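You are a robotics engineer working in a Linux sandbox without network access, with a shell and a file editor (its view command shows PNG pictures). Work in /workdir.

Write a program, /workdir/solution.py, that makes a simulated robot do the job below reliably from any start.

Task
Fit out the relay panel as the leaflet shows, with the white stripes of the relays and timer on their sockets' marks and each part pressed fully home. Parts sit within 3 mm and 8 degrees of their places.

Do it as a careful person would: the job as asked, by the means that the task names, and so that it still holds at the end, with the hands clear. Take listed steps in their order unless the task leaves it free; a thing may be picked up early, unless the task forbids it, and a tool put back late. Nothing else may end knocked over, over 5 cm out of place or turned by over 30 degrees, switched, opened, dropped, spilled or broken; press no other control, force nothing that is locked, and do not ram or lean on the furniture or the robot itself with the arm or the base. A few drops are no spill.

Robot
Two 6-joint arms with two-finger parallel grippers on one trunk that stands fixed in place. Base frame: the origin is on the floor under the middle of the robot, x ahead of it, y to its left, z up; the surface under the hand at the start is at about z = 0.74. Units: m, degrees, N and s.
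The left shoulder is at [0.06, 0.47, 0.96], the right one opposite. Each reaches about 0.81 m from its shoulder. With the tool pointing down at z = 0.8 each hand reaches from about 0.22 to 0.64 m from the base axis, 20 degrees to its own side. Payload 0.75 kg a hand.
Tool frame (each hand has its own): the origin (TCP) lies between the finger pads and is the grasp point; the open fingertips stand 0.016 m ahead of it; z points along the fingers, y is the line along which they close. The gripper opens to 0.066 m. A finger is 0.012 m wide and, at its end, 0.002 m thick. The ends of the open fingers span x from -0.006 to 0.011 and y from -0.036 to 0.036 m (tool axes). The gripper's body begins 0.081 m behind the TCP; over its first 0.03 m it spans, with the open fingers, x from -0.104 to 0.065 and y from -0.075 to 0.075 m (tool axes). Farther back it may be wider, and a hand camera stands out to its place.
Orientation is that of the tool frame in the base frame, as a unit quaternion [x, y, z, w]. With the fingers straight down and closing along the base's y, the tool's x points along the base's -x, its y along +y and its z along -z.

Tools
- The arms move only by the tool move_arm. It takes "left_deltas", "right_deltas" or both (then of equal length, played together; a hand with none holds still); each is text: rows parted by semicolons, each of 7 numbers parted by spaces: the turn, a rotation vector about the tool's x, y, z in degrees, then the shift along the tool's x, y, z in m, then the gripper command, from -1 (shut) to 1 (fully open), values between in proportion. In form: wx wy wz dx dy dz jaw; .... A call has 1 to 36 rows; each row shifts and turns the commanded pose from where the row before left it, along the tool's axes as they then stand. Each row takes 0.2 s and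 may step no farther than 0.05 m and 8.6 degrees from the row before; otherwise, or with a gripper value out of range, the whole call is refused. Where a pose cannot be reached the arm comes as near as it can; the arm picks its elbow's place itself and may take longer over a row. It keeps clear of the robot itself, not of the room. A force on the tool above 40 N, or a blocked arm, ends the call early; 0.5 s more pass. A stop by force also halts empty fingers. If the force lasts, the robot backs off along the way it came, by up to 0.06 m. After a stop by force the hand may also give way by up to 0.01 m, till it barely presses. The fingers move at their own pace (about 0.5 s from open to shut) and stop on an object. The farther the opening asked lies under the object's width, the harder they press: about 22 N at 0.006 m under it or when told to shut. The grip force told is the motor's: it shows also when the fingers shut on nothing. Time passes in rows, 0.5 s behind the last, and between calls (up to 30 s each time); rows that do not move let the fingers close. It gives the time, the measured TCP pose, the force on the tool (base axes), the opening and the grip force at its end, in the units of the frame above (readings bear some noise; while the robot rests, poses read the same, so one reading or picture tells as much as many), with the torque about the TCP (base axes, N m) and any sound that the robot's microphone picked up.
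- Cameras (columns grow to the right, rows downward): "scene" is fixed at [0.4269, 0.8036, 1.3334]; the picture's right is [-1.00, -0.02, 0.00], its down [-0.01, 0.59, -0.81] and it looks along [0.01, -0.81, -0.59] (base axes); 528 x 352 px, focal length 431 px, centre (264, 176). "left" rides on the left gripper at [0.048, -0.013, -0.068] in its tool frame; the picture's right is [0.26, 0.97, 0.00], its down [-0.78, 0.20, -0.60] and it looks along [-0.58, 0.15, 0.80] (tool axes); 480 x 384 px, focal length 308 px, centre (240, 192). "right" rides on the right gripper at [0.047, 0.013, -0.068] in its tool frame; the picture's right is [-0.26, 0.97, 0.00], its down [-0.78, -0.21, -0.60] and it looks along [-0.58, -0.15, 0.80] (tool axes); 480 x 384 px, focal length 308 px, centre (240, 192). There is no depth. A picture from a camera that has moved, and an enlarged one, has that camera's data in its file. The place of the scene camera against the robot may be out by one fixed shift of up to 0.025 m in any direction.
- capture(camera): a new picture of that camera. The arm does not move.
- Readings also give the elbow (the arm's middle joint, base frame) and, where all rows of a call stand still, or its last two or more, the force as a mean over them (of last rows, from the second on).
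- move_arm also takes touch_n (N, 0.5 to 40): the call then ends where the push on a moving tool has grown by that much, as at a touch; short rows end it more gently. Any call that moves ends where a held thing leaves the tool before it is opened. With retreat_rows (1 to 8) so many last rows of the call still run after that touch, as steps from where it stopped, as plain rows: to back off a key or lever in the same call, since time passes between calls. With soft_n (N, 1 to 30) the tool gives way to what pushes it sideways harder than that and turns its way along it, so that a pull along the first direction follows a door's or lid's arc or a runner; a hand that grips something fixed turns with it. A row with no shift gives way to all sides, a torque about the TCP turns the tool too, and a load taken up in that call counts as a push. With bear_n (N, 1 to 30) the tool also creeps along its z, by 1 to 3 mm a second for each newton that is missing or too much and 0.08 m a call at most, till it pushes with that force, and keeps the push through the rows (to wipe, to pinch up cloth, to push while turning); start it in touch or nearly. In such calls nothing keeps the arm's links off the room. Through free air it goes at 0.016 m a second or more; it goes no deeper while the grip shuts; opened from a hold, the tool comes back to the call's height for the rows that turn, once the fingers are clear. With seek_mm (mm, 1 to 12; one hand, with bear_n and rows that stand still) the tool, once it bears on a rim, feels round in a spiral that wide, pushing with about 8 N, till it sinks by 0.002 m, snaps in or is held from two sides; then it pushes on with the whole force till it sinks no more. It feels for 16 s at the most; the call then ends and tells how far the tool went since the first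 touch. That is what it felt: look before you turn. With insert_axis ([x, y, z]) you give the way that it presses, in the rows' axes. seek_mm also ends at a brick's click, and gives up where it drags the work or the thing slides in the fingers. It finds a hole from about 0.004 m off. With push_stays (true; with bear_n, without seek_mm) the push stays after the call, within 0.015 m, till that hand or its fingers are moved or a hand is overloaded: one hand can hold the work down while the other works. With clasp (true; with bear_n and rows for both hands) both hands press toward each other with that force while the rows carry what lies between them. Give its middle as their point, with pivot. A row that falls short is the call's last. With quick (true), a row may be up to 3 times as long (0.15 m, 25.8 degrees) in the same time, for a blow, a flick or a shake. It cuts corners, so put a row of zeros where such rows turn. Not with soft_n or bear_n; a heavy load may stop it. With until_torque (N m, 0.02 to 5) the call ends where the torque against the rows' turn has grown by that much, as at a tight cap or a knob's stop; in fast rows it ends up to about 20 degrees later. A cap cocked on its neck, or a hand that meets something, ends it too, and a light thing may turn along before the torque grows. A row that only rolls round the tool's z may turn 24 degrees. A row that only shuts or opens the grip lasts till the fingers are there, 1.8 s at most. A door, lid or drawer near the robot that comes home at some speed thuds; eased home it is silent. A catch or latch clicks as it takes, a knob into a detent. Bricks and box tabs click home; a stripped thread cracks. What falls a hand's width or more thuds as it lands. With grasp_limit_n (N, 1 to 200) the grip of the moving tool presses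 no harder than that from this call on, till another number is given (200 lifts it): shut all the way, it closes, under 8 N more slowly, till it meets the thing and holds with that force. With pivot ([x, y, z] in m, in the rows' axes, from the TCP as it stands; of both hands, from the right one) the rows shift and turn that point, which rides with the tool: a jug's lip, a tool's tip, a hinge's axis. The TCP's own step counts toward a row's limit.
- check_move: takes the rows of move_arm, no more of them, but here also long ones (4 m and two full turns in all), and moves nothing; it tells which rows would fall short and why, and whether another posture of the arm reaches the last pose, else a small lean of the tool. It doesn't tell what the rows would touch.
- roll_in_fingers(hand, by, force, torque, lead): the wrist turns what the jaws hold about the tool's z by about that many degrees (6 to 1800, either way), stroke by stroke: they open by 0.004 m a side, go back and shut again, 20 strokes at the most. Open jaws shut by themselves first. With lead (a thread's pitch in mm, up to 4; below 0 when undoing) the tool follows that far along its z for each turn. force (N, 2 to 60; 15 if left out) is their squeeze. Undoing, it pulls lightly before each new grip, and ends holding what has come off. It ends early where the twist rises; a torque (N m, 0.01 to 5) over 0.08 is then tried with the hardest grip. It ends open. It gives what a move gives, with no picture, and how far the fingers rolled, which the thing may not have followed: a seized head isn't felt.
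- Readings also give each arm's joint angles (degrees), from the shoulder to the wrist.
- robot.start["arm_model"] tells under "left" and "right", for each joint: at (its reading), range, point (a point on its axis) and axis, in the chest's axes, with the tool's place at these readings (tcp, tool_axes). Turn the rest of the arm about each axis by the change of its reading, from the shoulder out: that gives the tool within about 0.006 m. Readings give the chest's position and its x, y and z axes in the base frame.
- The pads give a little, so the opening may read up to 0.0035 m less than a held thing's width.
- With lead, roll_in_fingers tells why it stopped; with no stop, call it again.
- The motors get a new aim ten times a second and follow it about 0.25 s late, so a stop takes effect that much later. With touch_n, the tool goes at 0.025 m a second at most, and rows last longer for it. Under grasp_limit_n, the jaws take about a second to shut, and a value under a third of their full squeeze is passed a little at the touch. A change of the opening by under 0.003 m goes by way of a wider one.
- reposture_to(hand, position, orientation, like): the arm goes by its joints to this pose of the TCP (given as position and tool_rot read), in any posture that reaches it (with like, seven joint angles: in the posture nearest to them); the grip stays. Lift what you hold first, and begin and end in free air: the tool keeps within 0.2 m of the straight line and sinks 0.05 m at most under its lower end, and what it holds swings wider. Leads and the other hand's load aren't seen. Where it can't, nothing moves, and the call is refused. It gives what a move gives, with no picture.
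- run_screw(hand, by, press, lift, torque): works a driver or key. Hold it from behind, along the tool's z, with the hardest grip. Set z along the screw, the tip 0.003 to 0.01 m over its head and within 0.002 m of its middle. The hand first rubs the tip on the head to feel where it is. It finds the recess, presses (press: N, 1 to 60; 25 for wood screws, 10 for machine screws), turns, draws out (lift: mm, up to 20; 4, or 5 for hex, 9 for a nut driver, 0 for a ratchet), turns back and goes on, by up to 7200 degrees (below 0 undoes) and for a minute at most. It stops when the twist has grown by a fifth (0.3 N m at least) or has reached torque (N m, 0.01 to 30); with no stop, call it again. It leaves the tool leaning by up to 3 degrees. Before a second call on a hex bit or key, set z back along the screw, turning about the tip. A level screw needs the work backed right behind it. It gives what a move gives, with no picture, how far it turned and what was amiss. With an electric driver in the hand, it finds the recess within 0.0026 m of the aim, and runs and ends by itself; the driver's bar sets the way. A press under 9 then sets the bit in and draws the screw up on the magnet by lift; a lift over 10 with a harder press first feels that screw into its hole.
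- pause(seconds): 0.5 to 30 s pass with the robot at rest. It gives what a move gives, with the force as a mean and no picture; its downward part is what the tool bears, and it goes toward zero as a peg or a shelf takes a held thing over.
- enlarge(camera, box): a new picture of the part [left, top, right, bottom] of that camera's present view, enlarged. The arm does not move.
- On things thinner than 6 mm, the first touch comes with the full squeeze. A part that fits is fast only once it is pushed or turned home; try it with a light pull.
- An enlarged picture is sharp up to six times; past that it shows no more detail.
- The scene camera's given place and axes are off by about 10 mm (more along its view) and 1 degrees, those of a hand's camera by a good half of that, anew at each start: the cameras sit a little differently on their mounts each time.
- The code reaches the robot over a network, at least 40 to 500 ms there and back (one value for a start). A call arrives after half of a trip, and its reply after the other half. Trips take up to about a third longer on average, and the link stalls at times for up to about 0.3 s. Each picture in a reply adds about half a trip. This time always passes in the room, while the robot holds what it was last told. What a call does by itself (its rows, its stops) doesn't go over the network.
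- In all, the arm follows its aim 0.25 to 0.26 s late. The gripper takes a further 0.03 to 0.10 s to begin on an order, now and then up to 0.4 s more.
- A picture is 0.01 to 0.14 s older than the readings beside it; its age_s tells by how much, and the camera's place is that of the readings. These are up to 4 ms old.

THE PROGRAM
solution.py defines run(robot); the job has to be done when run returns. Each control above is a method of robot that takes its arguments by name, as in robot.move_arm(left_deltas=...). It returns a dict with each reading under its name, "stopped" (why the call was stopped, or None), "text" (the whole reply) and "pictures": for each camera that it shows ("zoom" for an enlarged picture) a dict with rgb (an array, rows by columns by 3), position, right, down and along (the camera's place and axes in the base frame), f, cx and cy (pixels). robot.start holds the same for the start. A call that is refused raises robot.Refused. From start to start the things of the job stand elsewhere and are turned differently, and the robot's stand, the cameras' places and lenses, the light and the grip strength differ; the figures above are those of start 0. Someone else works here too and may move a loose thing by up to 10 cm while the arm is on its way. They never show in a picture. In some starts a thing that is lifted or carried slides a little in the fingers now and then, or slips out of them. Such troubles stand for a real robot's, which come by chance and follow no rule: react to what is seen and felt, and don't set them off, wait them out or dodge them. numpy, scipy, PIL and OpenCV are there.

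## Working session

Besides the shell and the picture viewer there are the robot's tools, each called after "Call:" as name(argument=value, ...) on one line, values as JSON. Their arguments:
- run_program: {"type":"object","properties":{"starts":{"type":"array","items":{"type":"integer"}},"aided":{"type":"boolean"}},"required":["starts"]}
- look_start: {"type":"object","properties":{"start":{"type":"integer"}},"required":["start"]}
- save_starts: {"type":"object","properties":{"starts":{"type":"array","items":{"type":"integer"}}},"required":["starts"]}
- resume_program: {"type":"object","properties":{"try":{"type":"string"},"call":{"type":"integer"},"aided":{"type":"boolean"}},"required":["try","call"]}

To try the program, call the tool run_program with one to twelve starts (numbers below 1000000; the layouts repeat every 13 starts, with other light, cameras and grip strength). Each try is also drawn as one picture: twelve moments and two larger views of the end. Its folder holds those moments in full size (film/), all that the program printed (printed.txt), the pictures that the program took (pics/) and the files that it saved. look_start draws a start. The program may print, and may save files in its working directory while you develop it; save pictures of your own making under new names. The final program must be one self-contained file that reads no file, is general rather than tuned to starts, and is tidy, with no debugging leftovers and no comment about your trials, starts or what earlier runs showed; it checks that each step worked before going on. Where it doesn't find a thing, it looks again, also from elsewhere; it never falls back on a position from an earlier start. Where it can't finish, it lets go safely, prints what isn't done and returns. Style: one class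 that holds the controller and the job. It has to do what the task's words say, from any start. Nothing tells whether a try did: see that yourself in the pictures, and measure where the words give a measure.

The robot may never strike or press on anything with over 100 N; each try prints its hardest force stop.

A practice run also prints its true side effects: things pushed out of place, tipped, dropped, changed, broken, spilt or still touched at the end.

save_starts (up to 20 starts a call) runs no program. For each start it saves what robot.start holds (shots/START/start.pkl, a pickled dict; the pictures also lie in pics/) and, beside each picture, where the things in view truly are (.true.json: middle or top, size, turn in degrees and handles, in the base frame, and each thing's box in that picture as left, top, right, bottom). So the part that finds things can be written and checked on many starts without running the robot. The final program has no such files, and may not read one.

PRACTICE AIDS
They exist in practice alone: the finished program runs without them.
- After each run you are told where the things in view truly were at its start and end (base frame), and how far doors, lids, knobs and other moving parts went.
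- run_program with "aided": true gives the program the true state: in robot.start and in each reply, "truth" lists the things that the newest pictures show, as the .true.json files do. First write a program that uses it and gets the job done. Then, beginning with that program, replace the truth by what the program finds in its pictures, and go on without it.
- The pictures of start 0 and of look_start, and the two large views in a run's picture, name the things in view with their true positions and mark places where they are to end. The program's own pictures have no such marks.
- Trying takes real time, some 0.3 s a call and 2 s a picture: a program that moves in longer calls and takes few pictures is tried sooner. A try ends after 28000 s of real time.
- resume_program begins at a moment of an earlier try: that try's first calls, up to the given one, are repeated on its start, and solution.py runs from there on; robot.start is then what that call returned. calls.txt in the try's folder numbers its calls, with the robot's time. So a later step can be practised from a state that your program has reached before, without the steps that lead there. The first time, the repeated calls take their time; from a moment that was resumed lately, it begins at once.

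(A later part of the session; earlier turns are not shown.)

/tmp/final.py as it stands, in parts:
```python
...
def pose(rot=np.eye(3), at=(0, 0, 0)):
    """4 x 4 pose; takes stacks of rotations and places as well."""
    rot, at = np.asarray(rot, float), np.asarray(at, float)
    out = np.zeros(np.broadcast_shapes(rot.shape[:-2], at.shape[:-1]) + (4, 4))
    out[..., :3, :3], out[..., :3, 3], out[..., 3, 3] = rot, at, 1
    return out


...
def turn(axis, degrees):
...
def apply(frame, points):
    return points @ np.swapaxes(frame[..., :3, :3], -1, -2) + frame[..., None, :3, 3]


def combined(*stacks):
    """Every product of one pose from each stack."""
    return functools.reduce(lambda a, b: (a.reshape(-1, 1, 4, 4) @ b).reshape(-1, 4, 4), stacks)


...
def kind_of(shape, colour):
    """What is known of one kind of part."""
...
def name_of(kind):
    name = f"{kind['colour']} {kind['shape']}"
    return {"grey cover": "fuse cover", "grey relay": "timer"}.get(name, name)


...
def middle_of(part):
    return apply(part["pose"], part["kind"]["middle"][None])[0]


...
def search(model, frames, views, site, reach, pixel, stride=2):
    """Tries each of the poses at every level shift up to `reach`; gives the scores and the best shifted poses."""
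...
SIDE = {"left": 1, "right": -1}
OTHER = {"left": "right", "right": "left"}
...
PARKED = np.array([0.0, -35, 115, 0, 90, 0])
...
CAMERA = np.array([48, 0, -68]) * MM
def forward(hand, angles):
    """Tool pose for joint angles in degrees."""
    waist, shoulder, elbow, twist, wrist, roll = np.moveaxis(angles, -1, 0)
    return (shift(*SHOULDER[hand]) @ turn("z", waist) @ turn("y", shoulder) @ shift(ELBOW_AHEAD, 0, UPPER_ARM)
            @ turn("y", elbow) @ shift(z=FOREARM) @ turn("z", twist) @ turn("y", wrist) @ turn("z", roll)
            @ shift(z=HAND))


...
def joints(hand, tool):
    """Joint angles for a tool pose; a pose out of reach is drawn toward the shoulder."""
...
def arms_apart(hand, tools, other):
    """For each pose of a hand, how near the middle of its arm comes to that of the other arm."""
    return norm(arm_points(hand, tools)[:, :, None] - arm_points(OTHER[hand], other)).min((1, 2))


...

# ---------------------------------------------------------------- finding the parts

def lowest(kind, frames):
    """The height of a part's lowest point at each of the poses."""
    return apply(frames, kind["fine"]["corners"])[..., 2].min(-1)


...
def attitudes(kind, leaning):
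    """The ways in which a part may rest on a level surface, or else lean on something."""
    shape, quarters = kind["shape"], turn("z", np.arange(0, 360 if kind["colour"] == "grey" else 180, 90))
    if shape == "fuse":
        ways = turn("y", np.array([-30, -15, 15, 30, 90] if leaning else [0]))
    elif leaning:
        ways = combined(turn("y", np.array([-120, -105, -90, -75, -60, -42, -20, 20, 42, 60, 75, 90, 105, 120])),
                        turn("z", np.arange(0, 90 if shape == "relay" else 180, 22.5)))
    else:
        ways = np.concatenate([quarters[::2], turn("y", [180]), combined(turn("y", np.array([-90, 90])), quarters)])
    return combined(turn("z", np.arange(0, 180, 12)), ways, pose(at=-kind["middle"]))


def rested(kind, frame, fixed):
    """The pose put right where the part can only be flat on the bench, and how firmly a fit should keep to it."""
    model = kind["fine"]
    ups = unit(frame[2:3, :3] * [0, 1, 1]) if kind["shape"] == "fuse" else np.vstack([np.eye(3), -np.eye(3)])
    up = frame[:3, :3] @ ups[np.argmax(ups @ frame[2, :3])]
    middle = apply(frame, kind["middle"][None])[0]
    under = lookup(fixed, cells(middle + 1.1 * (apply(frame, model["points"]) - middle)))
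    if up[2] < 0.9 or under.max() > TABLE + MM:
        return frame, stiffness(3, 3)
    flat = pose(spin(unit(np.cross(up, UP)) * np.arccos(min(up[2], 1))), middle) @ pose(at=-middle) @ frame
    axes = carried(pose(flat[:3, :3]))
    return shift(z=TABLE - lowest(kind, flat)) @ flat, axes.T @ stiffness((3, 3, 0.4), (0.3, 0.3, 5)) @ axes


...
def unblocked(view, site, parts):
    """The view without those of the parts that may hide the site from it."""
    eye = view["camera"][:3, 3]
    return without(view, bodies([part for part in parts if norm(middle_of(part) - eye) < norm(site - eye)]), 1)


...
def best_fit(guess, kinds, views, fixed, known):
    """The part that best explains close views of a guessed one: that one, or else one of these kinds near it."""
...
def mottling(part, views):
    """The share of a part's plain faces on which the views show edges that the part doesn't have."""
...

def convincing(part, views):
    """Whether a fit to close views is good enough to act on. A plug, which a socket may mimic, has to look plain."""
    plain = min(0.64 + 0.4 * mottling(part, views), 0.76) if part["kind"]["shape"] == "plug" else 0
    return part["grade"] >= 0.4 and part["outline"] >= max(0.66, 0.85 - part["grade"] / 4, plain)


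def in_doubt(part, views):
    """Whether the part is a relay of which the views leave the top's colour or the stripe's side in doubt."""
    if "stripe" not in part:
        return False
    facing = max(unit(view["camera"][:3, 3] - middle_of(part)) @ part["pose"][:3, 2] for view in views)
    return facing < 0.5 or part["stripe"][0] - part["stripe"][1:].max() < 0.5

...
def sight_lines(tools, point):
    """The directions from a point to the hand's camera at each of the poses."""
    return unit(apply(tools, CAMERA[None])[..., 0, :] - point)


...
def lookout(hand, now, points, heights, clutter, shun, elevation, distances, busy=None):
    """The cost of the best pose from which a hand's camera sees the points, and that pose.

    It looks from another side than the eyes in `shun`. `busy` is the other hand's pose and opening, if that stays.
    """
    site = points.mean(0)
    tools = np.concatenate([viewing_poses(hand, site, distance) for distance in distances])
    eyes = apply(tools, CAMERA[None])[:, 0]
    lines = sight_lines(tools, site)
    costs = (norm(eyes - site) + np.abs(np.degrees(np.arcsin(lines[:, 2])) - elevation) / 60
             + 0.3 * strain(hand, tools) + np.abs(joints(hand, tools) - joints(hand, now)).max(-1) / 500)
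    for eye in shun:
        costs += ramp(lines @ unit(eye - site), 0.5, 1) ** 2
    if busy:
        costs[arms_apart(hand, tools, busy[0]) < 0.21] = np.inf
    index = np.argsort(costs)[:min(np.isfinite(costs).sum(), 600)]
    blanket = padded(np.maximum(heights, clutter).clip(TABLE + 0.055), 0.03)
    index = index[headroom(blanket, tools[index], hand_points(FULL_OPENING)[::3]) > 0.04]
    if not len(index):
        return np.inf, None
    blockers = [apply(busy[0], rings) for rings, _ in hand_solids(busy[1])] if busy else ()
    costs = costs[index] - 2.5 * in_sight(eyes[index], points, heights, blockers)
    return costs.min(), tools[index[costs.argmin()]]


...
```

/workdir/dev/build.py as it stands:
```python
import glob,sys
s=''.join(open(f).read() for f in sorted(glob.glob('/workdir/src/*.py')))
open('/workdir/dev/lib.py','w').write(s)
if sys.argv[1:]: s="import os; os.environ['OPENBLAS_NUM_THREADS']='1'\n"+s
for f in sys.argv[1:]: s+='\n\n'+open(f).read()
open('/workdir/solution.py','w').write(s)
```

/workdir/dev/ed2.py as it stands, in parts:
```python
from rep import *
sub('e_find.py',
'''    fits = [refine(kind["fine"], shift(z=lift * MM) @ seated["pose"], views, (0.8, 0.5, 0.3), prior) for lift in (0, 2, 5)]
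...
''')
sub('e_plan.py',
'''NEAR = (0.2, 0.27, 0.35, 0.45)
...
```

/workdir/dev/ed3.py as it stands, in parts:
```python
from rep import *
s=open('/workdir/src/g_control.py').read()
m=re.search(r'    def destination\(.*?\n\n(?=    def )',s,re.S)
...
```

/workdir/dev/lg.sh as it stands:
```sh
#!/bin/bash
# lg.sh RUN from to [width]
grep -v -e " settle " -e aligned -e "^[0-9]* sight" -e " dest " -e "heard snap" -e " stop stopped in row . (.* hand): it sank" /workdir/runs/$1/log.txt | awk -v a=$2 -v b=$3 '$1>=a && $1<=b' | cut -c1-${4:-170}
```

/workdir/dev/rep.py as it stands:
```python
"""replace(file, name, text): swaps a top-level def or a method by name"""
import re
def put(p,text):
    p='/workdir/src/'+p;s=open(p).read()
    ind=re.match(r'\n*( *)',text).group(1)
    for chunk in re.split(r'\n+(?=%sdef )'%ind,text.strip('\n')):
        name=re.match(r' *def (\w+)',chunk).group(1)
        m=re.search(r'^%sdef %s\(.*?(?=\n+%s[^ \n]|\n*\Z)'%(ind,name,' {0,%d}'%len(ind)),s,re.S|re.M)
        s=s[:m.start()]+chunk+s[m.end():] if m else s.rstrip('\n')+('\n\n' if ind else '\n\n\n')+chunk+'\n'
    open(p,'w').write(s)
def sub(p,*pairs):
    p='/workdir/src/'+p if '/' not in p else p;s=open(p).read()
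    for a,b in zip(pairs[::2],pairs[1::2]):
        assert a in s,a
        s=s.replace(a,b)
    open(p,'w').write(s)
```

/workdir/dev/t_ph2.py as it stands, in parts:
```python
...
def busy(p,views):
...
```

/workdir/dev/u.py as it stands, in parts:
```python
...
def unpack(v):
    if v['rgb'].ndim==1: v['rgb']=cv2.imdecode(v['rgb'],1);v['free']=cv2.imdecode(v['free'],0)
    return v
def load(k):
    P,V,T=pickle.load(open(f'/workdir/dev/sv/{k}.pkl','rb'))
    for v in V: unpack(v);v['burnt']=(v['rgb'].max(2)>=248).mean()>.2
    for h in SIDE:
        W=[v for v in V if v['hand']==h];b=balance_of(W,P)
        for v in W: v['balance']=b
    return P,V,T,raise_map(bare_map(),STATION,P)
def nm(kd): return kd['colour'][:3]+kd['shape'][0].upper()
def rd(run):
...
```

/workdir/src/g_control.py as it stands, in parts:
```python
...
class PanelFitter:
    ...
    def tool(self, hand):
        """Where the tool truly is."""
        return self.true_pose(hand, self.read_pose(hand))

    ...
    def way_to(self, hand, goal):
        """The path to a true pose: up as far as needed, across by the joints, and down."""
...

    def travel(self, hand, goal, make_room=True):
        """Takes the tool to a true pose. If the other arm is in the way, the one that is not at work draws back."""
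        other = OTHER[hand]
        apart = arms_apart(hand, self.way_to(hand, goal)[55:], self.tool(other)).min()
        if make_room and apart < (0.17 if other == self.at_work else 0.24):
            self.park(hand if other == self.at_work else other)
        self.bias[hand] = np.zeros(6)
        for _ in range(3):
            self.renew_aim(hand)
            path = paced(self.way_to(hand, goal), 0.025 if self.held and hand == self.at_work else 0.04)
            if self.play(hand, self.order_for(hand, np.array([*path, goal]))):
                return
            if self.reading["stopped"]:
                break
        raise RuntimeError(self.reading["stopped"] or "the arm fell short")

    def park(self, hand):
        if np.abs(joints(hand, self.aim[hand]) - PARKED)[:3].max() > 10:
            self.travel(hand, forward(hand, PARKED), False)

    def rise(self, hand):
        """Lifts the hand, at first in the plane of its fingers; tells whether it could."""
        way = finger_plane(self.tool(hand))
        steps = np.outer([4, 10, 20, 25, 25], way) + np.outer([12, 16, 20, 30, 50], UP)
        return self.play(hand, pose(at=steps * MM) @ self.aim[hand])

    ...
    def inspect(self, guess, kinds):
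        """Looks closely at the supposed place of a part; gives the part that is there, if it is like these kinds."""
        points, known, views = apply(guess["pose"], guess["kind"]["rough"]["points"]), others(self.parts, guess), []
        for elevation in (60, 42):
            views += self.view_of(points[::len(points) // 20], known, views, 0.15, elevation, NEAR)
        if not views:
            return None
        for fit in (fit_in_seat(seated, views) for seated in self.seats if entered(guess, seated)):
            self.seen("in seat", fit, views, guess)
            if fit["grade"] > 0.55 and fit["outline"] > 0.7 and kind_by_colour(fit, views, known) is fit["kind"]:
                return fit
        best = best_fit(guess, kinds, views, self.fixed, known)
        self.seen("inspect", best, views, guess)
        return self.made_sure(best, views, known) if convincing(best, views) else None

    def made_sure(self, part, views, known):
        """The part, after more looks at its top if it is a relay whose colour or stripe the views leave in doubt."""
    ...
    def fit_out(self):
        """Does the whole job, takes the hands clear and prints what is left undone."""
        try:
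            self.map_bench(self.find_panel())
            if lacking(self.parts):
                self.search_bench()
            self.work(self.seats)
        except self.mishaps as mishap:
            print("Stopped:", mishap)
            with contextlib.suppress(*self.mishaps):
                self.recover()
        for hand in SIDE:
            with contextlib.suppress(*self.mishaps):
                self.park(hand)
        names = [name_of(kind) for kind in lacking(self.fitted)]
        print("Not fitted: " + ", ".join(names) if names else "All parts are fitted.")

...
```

View /workdir/view/a.png

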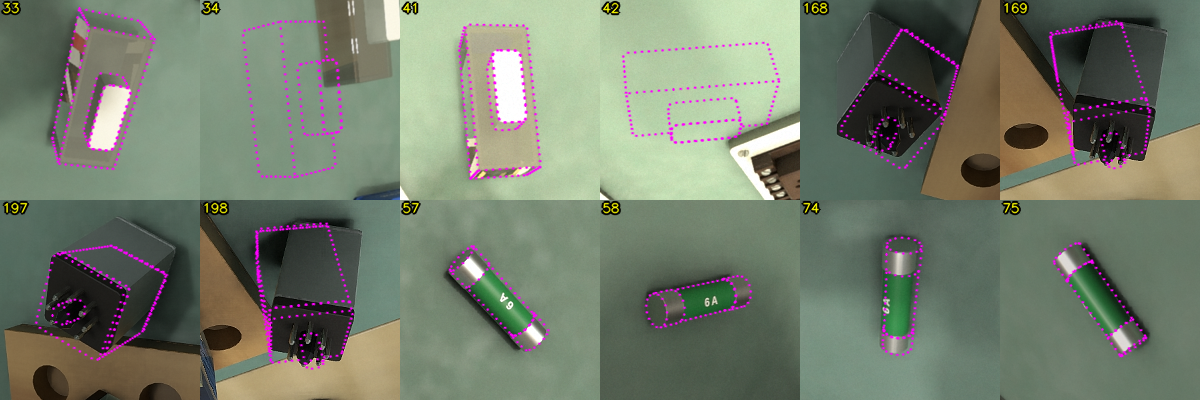

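```bash
cd /workdir/dev && cat > ed4.py <<'EOF'
from rep import *
put('e_find.py','''
def convincing(part, views):
    """Whether a fit to close views is good enough to act on.

    Fuses and covers have faint edges. Parts that a socket or the leaflet's print may mimic have to look plain.
    """
    kind = part["kind"]
    least = max(0.66, 0.85 - part["grade"] / 4) - {"fuse": 0.08, "cover": 0.05}.get(kind["shape"], 0)
    if kind["shape"] == "plug" or kind["colour"] == "grey":
        least = max(least, min(least - 0.02 + 0.4 * mottling(part, views), 0.76))
    return part["grade"] >= 0.4 and part["outline"] >= least
''')
sub('e_find.py',
'''        ways = np.concatenate([quarters[::2], turn("y", [180]), combined(turn("y", np.array([-90, 90])), quarters)])
''','''        ways = np.concatenate([quarters[::2], turn("y", [180]), combined(turn("y", np.array([-90, 90])), quarters)])
        if name_of(kind) == "timer":
            ways = np.concatenate([ways, quarters[::2] @ ON_KNOB])
''',
'''    up = frame[:3, :3] @ ups[np.argmax(ups @ frame[2, :3])]
''','''    if name_of(kind) == "timer":
        ups = np.vstack([ups, (ON_KNOB @ turn("z", np.arange(0, 360, 90)))[:, 2, :3]])
    up = frame[:3, :3] @ ups[np.argmax(ups @ frame[2, :3])]
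''',
'''finding the parts

''','''finding the parts

ON_KNOB = turn("y", -159)  # the timer upside down, resting on its knob and on one edge


''')
sub('g_control.py',
'''        best = best_fit(guess, kinds, views, self.fixed, known)
''','''        views = [unblocked(view, middle_of(guess), known) for view in views]
        best = best_fit(guess, kinds, views, self.fixed, known)
''',
'''    def travel(self, hand, goal, make_room=True):
''','''    def gap_on_way(self, hand, goal):
        """How near the arm would come to the other one on its way to a true pose."""
        return arms_apart(hand, self.way_to(hand, goal)[55:], self.tool(OTHER[hand])).min()

    def travel(self, hand, goal, make_room=True):
''',
'''        apart = arms_apart(hand, self.way_to(hand, goal)[55:], self.tool(other)).min()
        if make_room and apart < (0.17 if other == self.at_work else 0.24):
''','''        if make_room and self.gap_on_way(hand, goal) < (0.17 if other == self.at_work else 0.24):
''',
'''    def park(self, hand):
        if np.abs(joints(hand, self.aim[hand]) - PARKED)[:3].max() > 10:
            self.travel(hand, forward(hand, PARKED), False)
''','''    def park(self, hand):
        """Draws the arm back, but first the other one if that bars its way."""
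        if np.abs(joints(hand, self.aim[hand]) - PARKED)[:3].max() < 10:
            return
        other, goals = OTHER[hand], {side: forward(side, PARKED) for side in SIDE}
        if self.gap_on_way(hand, goals[hand]) < min(self.gap_on_way(other, goals[other]), 0.16):
            self.travel(other, goals[other], False)
        self.travel(hand, goals[hand], False)
''',
'''                self.park(hand)
        names =''','''                self.travel(hand, forward(hand, PARKED - [50 * SIDE[hand], 0, 0, 0, 0, 0]))
        names =''')
sub('e_plan.py',
'''    eyes = apply(tools, CAMERA[None])[:, 0]
    lines = sight_lines(tools, site)
''','''    eyes, lines, angles = apply(tools, CAMERA[None])[:, 0], sight_lines(tools, site), joints(hand, tools)
''',
'np.abs(joints(hand, tools) - joints(hand, now))','np.abs(angles - joints(hand, now))',
'''        costs[arms_apart(hand, tools, busy[0]) < 0.21] = np.inf
''','''        for share in np.linspace(0, 0.6, 6):
            drawn_back = forward(hand, angles + share * (PARKED - angles))
            costs[arms_apart(hand, drawn_back, busy[0]) < (0.185 if share else 0.21)] = np.inf
''')
EOF
python3 ed4.py && python3 final.py /tmp/final.py; cat > t_gap.py <<'EOF'
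from u import *
for r in sorted(glob.glob('/workdir/runs/'+sys.argv[1])):
    r=r.split('/')[-1];D=rd(r);last={};o=[]
    for h,O,rp,T,F,t,op in D['move']:
        if OTHER[h] in last:
            a=arms_apart(h,O,last[OTHER[h]])
            if a.min()<.165: o.append('%.0f%s %.2f/%.2f/%.2f'%(t,h[0],a[0],a.min(),a[-1]))
        last[h]=T
    print(r,len(o),o[:5])
EOF
python3 t_gap.py '03[56]_*' | grep -v " 0 \[" ; python3 - <<'EOF'
from u import *
D=rd('036_start111')
for n in (168,197):
    w,V,s,c,T,g=[f for f in D['fit'] if f[1][0][0]==n][0]
    views=[unpack({**D['view'][k],'camera':cam}) for k,cam in V];kd=kind_of(s,c)
    b=best_fit(dict(kind=kd,pose=g[2]),[kd],views,D['fx'],[]);print(n,nm(b['kind']),b['grade'],b['outline'],b['pose'][2,:3],b['stripe'],convincing(b,views),mottling(b,views))
print([t for t in views[0]['truth'] if 'timer' in t['name']][0]['tilt'])
O=pickle.load(open('ph3_0.pkl','rb'))+pickle.load(open('ph3_1.pkl','rb'))
for o in O:
    g,e,m=o[8:11];least=max(.66,.85-g/4)-{'fuse':.08,'cover':.05}.get(o[2],0)
    if o[2]=='plug' or o[3]=='grey': least=max(least,min(least-.02+.4*m,.76))
    if (o[4]<.008 and (e<least+.02 or g<.45)) or (o[4]>=.008 and e>least-.04 and g>.35): print(o[0],o[1],o[2],o[3],'e%.0f g%.2f o%.2f m%.2f least %.2f'%(o[4]*1e3,g,e,m,least))
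EOF
```

```text
unused var search score
unused var cast_votes tally
unused def __init__
undefined set() 2241 lines
035_start102 1 ['488l 0.52/0.16/0.28']
035_start97 1 ['473l 0.48/0.15/0.27']
035_start99 2 ['688l 0.50/0.11/0.22', '705l 0.22/0.11/0.50']
036_start111 2 ['1077r 0.48/0.13/0.21', '1093r 0.21/0.12/0.47']
036_start112 37 ['638l 0.50/0.11/0.22', '649l 0.21/0.11/0.49', '650l 0.12/0.11/0.49', '651l 0.12/0.11/0.49', '652l 0.12/0.11/0.49']
036_start115 3 ['445l 0.52/0.16/0.28', '576l 0.49/0.15/0.22', '595l 0.23/0.16/0.49']
168 greR 0.9920533554498658 0.8316252332381766 [ 0.33 -0.   -0.95] [ 0.   -0.35 -0.31 -0.35] True 0.004838158554137727
197 greR 1.124992654688223 0.8340732566298816 [ 0.33  0.   -0.94] [ 0.   -0.35 -0.35 -0.23] True 0.007014756287463466
161
030_start88 [57, 58] fuse green e1 g0.60 o0.63 m0.26 least 0.62
030_start90 [184, 185] relay grey e5 g0.72 o0.72 m0.27 least 0.76
035_start103 [67, 68] plug black e156 g0.75 o0.71 m0.20 least 0.72
030_start89 [168, 169] plug black e114 g0.81 o0.70 m0.23 least 0.73
035_start100 [33, 34] cover grey e2 g0.22 o0.40 m0.02 least 0.74
035_start100 [43, 44] relay grey e5 g0.78 o0.76 m0.33 least 0.76
035_start100 [185, 186] relay grey e4 g0.76 o0.77 m0.31 least 0.76
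036_start111 [168, 169] relay grey e8 g0.39 o0.54 m0.05 least 0.75
036_start111 [197, 198] relay grey e6 g0.49 o0.53 m0.06 least 0.73
036_start113 [41, 42] cover grey e1 g0.26 o0.43 m0.00 least 0.74
036_start113 [45, 46] relay grey e3 g0.77 o0.77 m0.31 least 0.76
```

```bash
cd /workdir/dev && cat > ed5.py <<'EOF'
from rep import *
s=open('/workdir/src/e_find.py').read()
m=re.search(r'def convincing\(.*?\n\n\n',s,re.S)
open('/workdir/src/e_find.py','w').write(s[:m.start()]+'''def outline_needed(part):
    """The share of its edges that close views have to show before a fit is acted on. Some parts have faint edges."""
    needed = max(0.66, 0.85 - part["grade"] / 4) - {"fuse": 0.08, "cover": 0.05}.get(part["kind"]["shape"], 0)
    return needed if part["grade"] >= 0.4 else np.inf


def mimicked(part, views):
    """Whether a part that should look plain is so mottled that it is rather a socket or the leaflet's print."""
    plain = part["kind"]["shape"] == "plug" or part["kind"]["colour"] == "grey"
    return plain and part["outline"] < min(outline_needed(part) - 0.02 + 0.5 * mottling(part, views), 0.76)


'''+s[m.end():])
sub('g_control.py','''        return self.made_sure(best, views, known) if convincing(best, views) else None
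''','''        if best["outline"] < outline_needed(best):
            return None
        best = self.made_sure(best, views, known)
        return None if mimicked(best, views) else best
''')
sub('e_find.py','turn("y", -159)','turn("y", -160)')
EOF
python3 ed5.py && python3 final.py /tmp/final.py; cd ..; dev/lg.sh 036_start112 1690 1707 170 | grep -v -e aligned -e settle; dev/lg.sh 036_start120 462 546 170 | grep -v -e aligned | head; dev/lg.sh 036_start118 1095 1310 170 | grep -e shut -e hover -e inspect
```

```text
unused var search score
unused var cast_votes tally
unused def __init__
undefined set() 2244 lines
1692 measure [216, 217] redP g 1.23 o 0.70 moved [ 0.2 -0.3 1.1] 2 err [ 0.3 -0.7 -0.2] tilt 1 3 yaw -90.00 -89 
1695 measure [218, 219] redP g 1.23 o 0.72 moved [ 0.1 0.9 -0.4] 1 err [ 0.6 -0.2 0. ] tilt 3 1 yaw -90.00 -89 
1697 pre [ 0.6 -0. 23.2 -0.6 0.1 0.3]
1701 seek False [ 0. -0.4 2.4 0.7 -0.2 0.9]
1701 measure [220, 221] redP g 1.23 o 0.58 moved [-3.2 -0.9 8.6] 14 err [-2.1 -1.3 7.7] tilt 2 14 yaw -90.00 -90 
1704 STOPPED stopped in row 5 (left hand): the force on the tool passed its limit at 40 N (the readings are from after the []
1706 STOPPED stopped in row 6 (left hand): the held thing left the tool; the commanded pose is now the measured one []
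1706 MISHAP stopped in row 6 (left hand): the held thing left the tool; the commanded pose is now the measured one
470 shut 0.00 13.70 [-1.2 0.8 -0.5] 22.70
470 MISHAP the jaws didn't shut on the part as they should
487 inspect [62, 63] greF g 0.03 o 0.30 moved [-22.1 25.5 0.7] 128 err [ 26.6 -37.9 0.7] tilt 11 1 yaw 46.00 31 
532 pass False 8 ['greenfuse']
546 inspect [69, 70] greF g 0.88 o 0.78 moved [-0.1 -1.4 1.8] 0 err [-0.6 -1.8 0.9] tilt 11 2 yaw 46.00 45 
546 pass True 3 []
546 pass False 16 []
546 pass True 6 []
546 ==== MOVE green fuse 0.30 left [386.1 120.9 747.9] call 184 cpu 89 real 633
1102 shut 37.20 31.00 [1.1 1.2 1. ] 32.00
1102 MISHAP the jaws didn't shut on the part as they should
1116 inspect [133, 134] yelP g 1.26 o 0.81 moved [-0.5 1.3 0.2] 2 err [ 0.1 -1.1 -0.8] tilt 90 90 yaw 115.00 -64 
1120 hover [135] yelP g 1.26 o 0.79 moved [ 0.4 0.2 -0. ] 0 err [ 0.5 -0.9 -0.8] tilt 90 90 yaw 115.00 -64 
1129 shut 37.40 31.00 [ 0.9 -0.3 -0.1] 31.00
1129 MISHAP the jaws didn't shut on the part as they should
1144 inspect [136, 137] yelP g 1.21 o 0.80 moved [ 0.2 4.6 -0.2] 0 err [-0.7 -0.5 -1. ] tilt 90 90 yaw 115.00 -65 
1157 hover [138] bluR g 0.89 o 0.81 moved [ 0.2 -2. 2.3] 0 err [ 0.2 -1.5 2.5] tilt 90 89 yaw -101.00 -117 [ 1.4 -0.4 -0.6 -1.2]
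1167 shut 32.30 32.80 [-14.6 -7.1 -7. ] 31.00
1167 MISHAP the jaws didn't shut on the part as they should
1191 inspect [139, 140] bluR g 0.94 o 0.85 moved [-3.3 -2.7 0.4] 6 err [-0.4 -0.1 0.6] tilt 90 89 yaw 168.00 155 [ 2.7 -0.7 -0.7 -1.8]
1215 hover [143] bluR g 0.94 o 0.86 moved [ 0.8 -0.9 -0.1] 0 err [ 0.4 -1.1 0.5] tilt 90 89 yaw 168.00 153 [ 1.7 -0.5 -0.6 -1.5]
1226 shut 32.10 32.80 [-0.1 0.6 1.8] 31.10
1275 inspect [146, 147] bluR g 0.88 o 0.83 moved [-13.5 -7.8 -9.2] 3 err [-1.2 -1.2 0.4] tilt 90 90 yaw -148.00 -146 [ 0.7 -0.3 -0.3 -0.9]
1282 hover [148] yelP g 1.21 o 0.80 moved [0.4 0.4 1.2] 0 err [-0.3 -0.1 0.2] tilt 90 90 yaw 115.00 -65 
1291 shut 36.30 31.00 [-1. -0.9 0.6] 30.70
1291 MISHAP the jaws didn't shut on the part as they should
1308 inspect [149, 150] yelP g 1.22 o 0.82 moved [ 0.2 3.8 -0.1] 8 err [ 0.5 0.3 -1.2] tilt 90 91 yaw 106.00 -74 
```

```bash
cd /workdir && python3 dev/build.py dev/x_base.py
```

```text
(no output)
```

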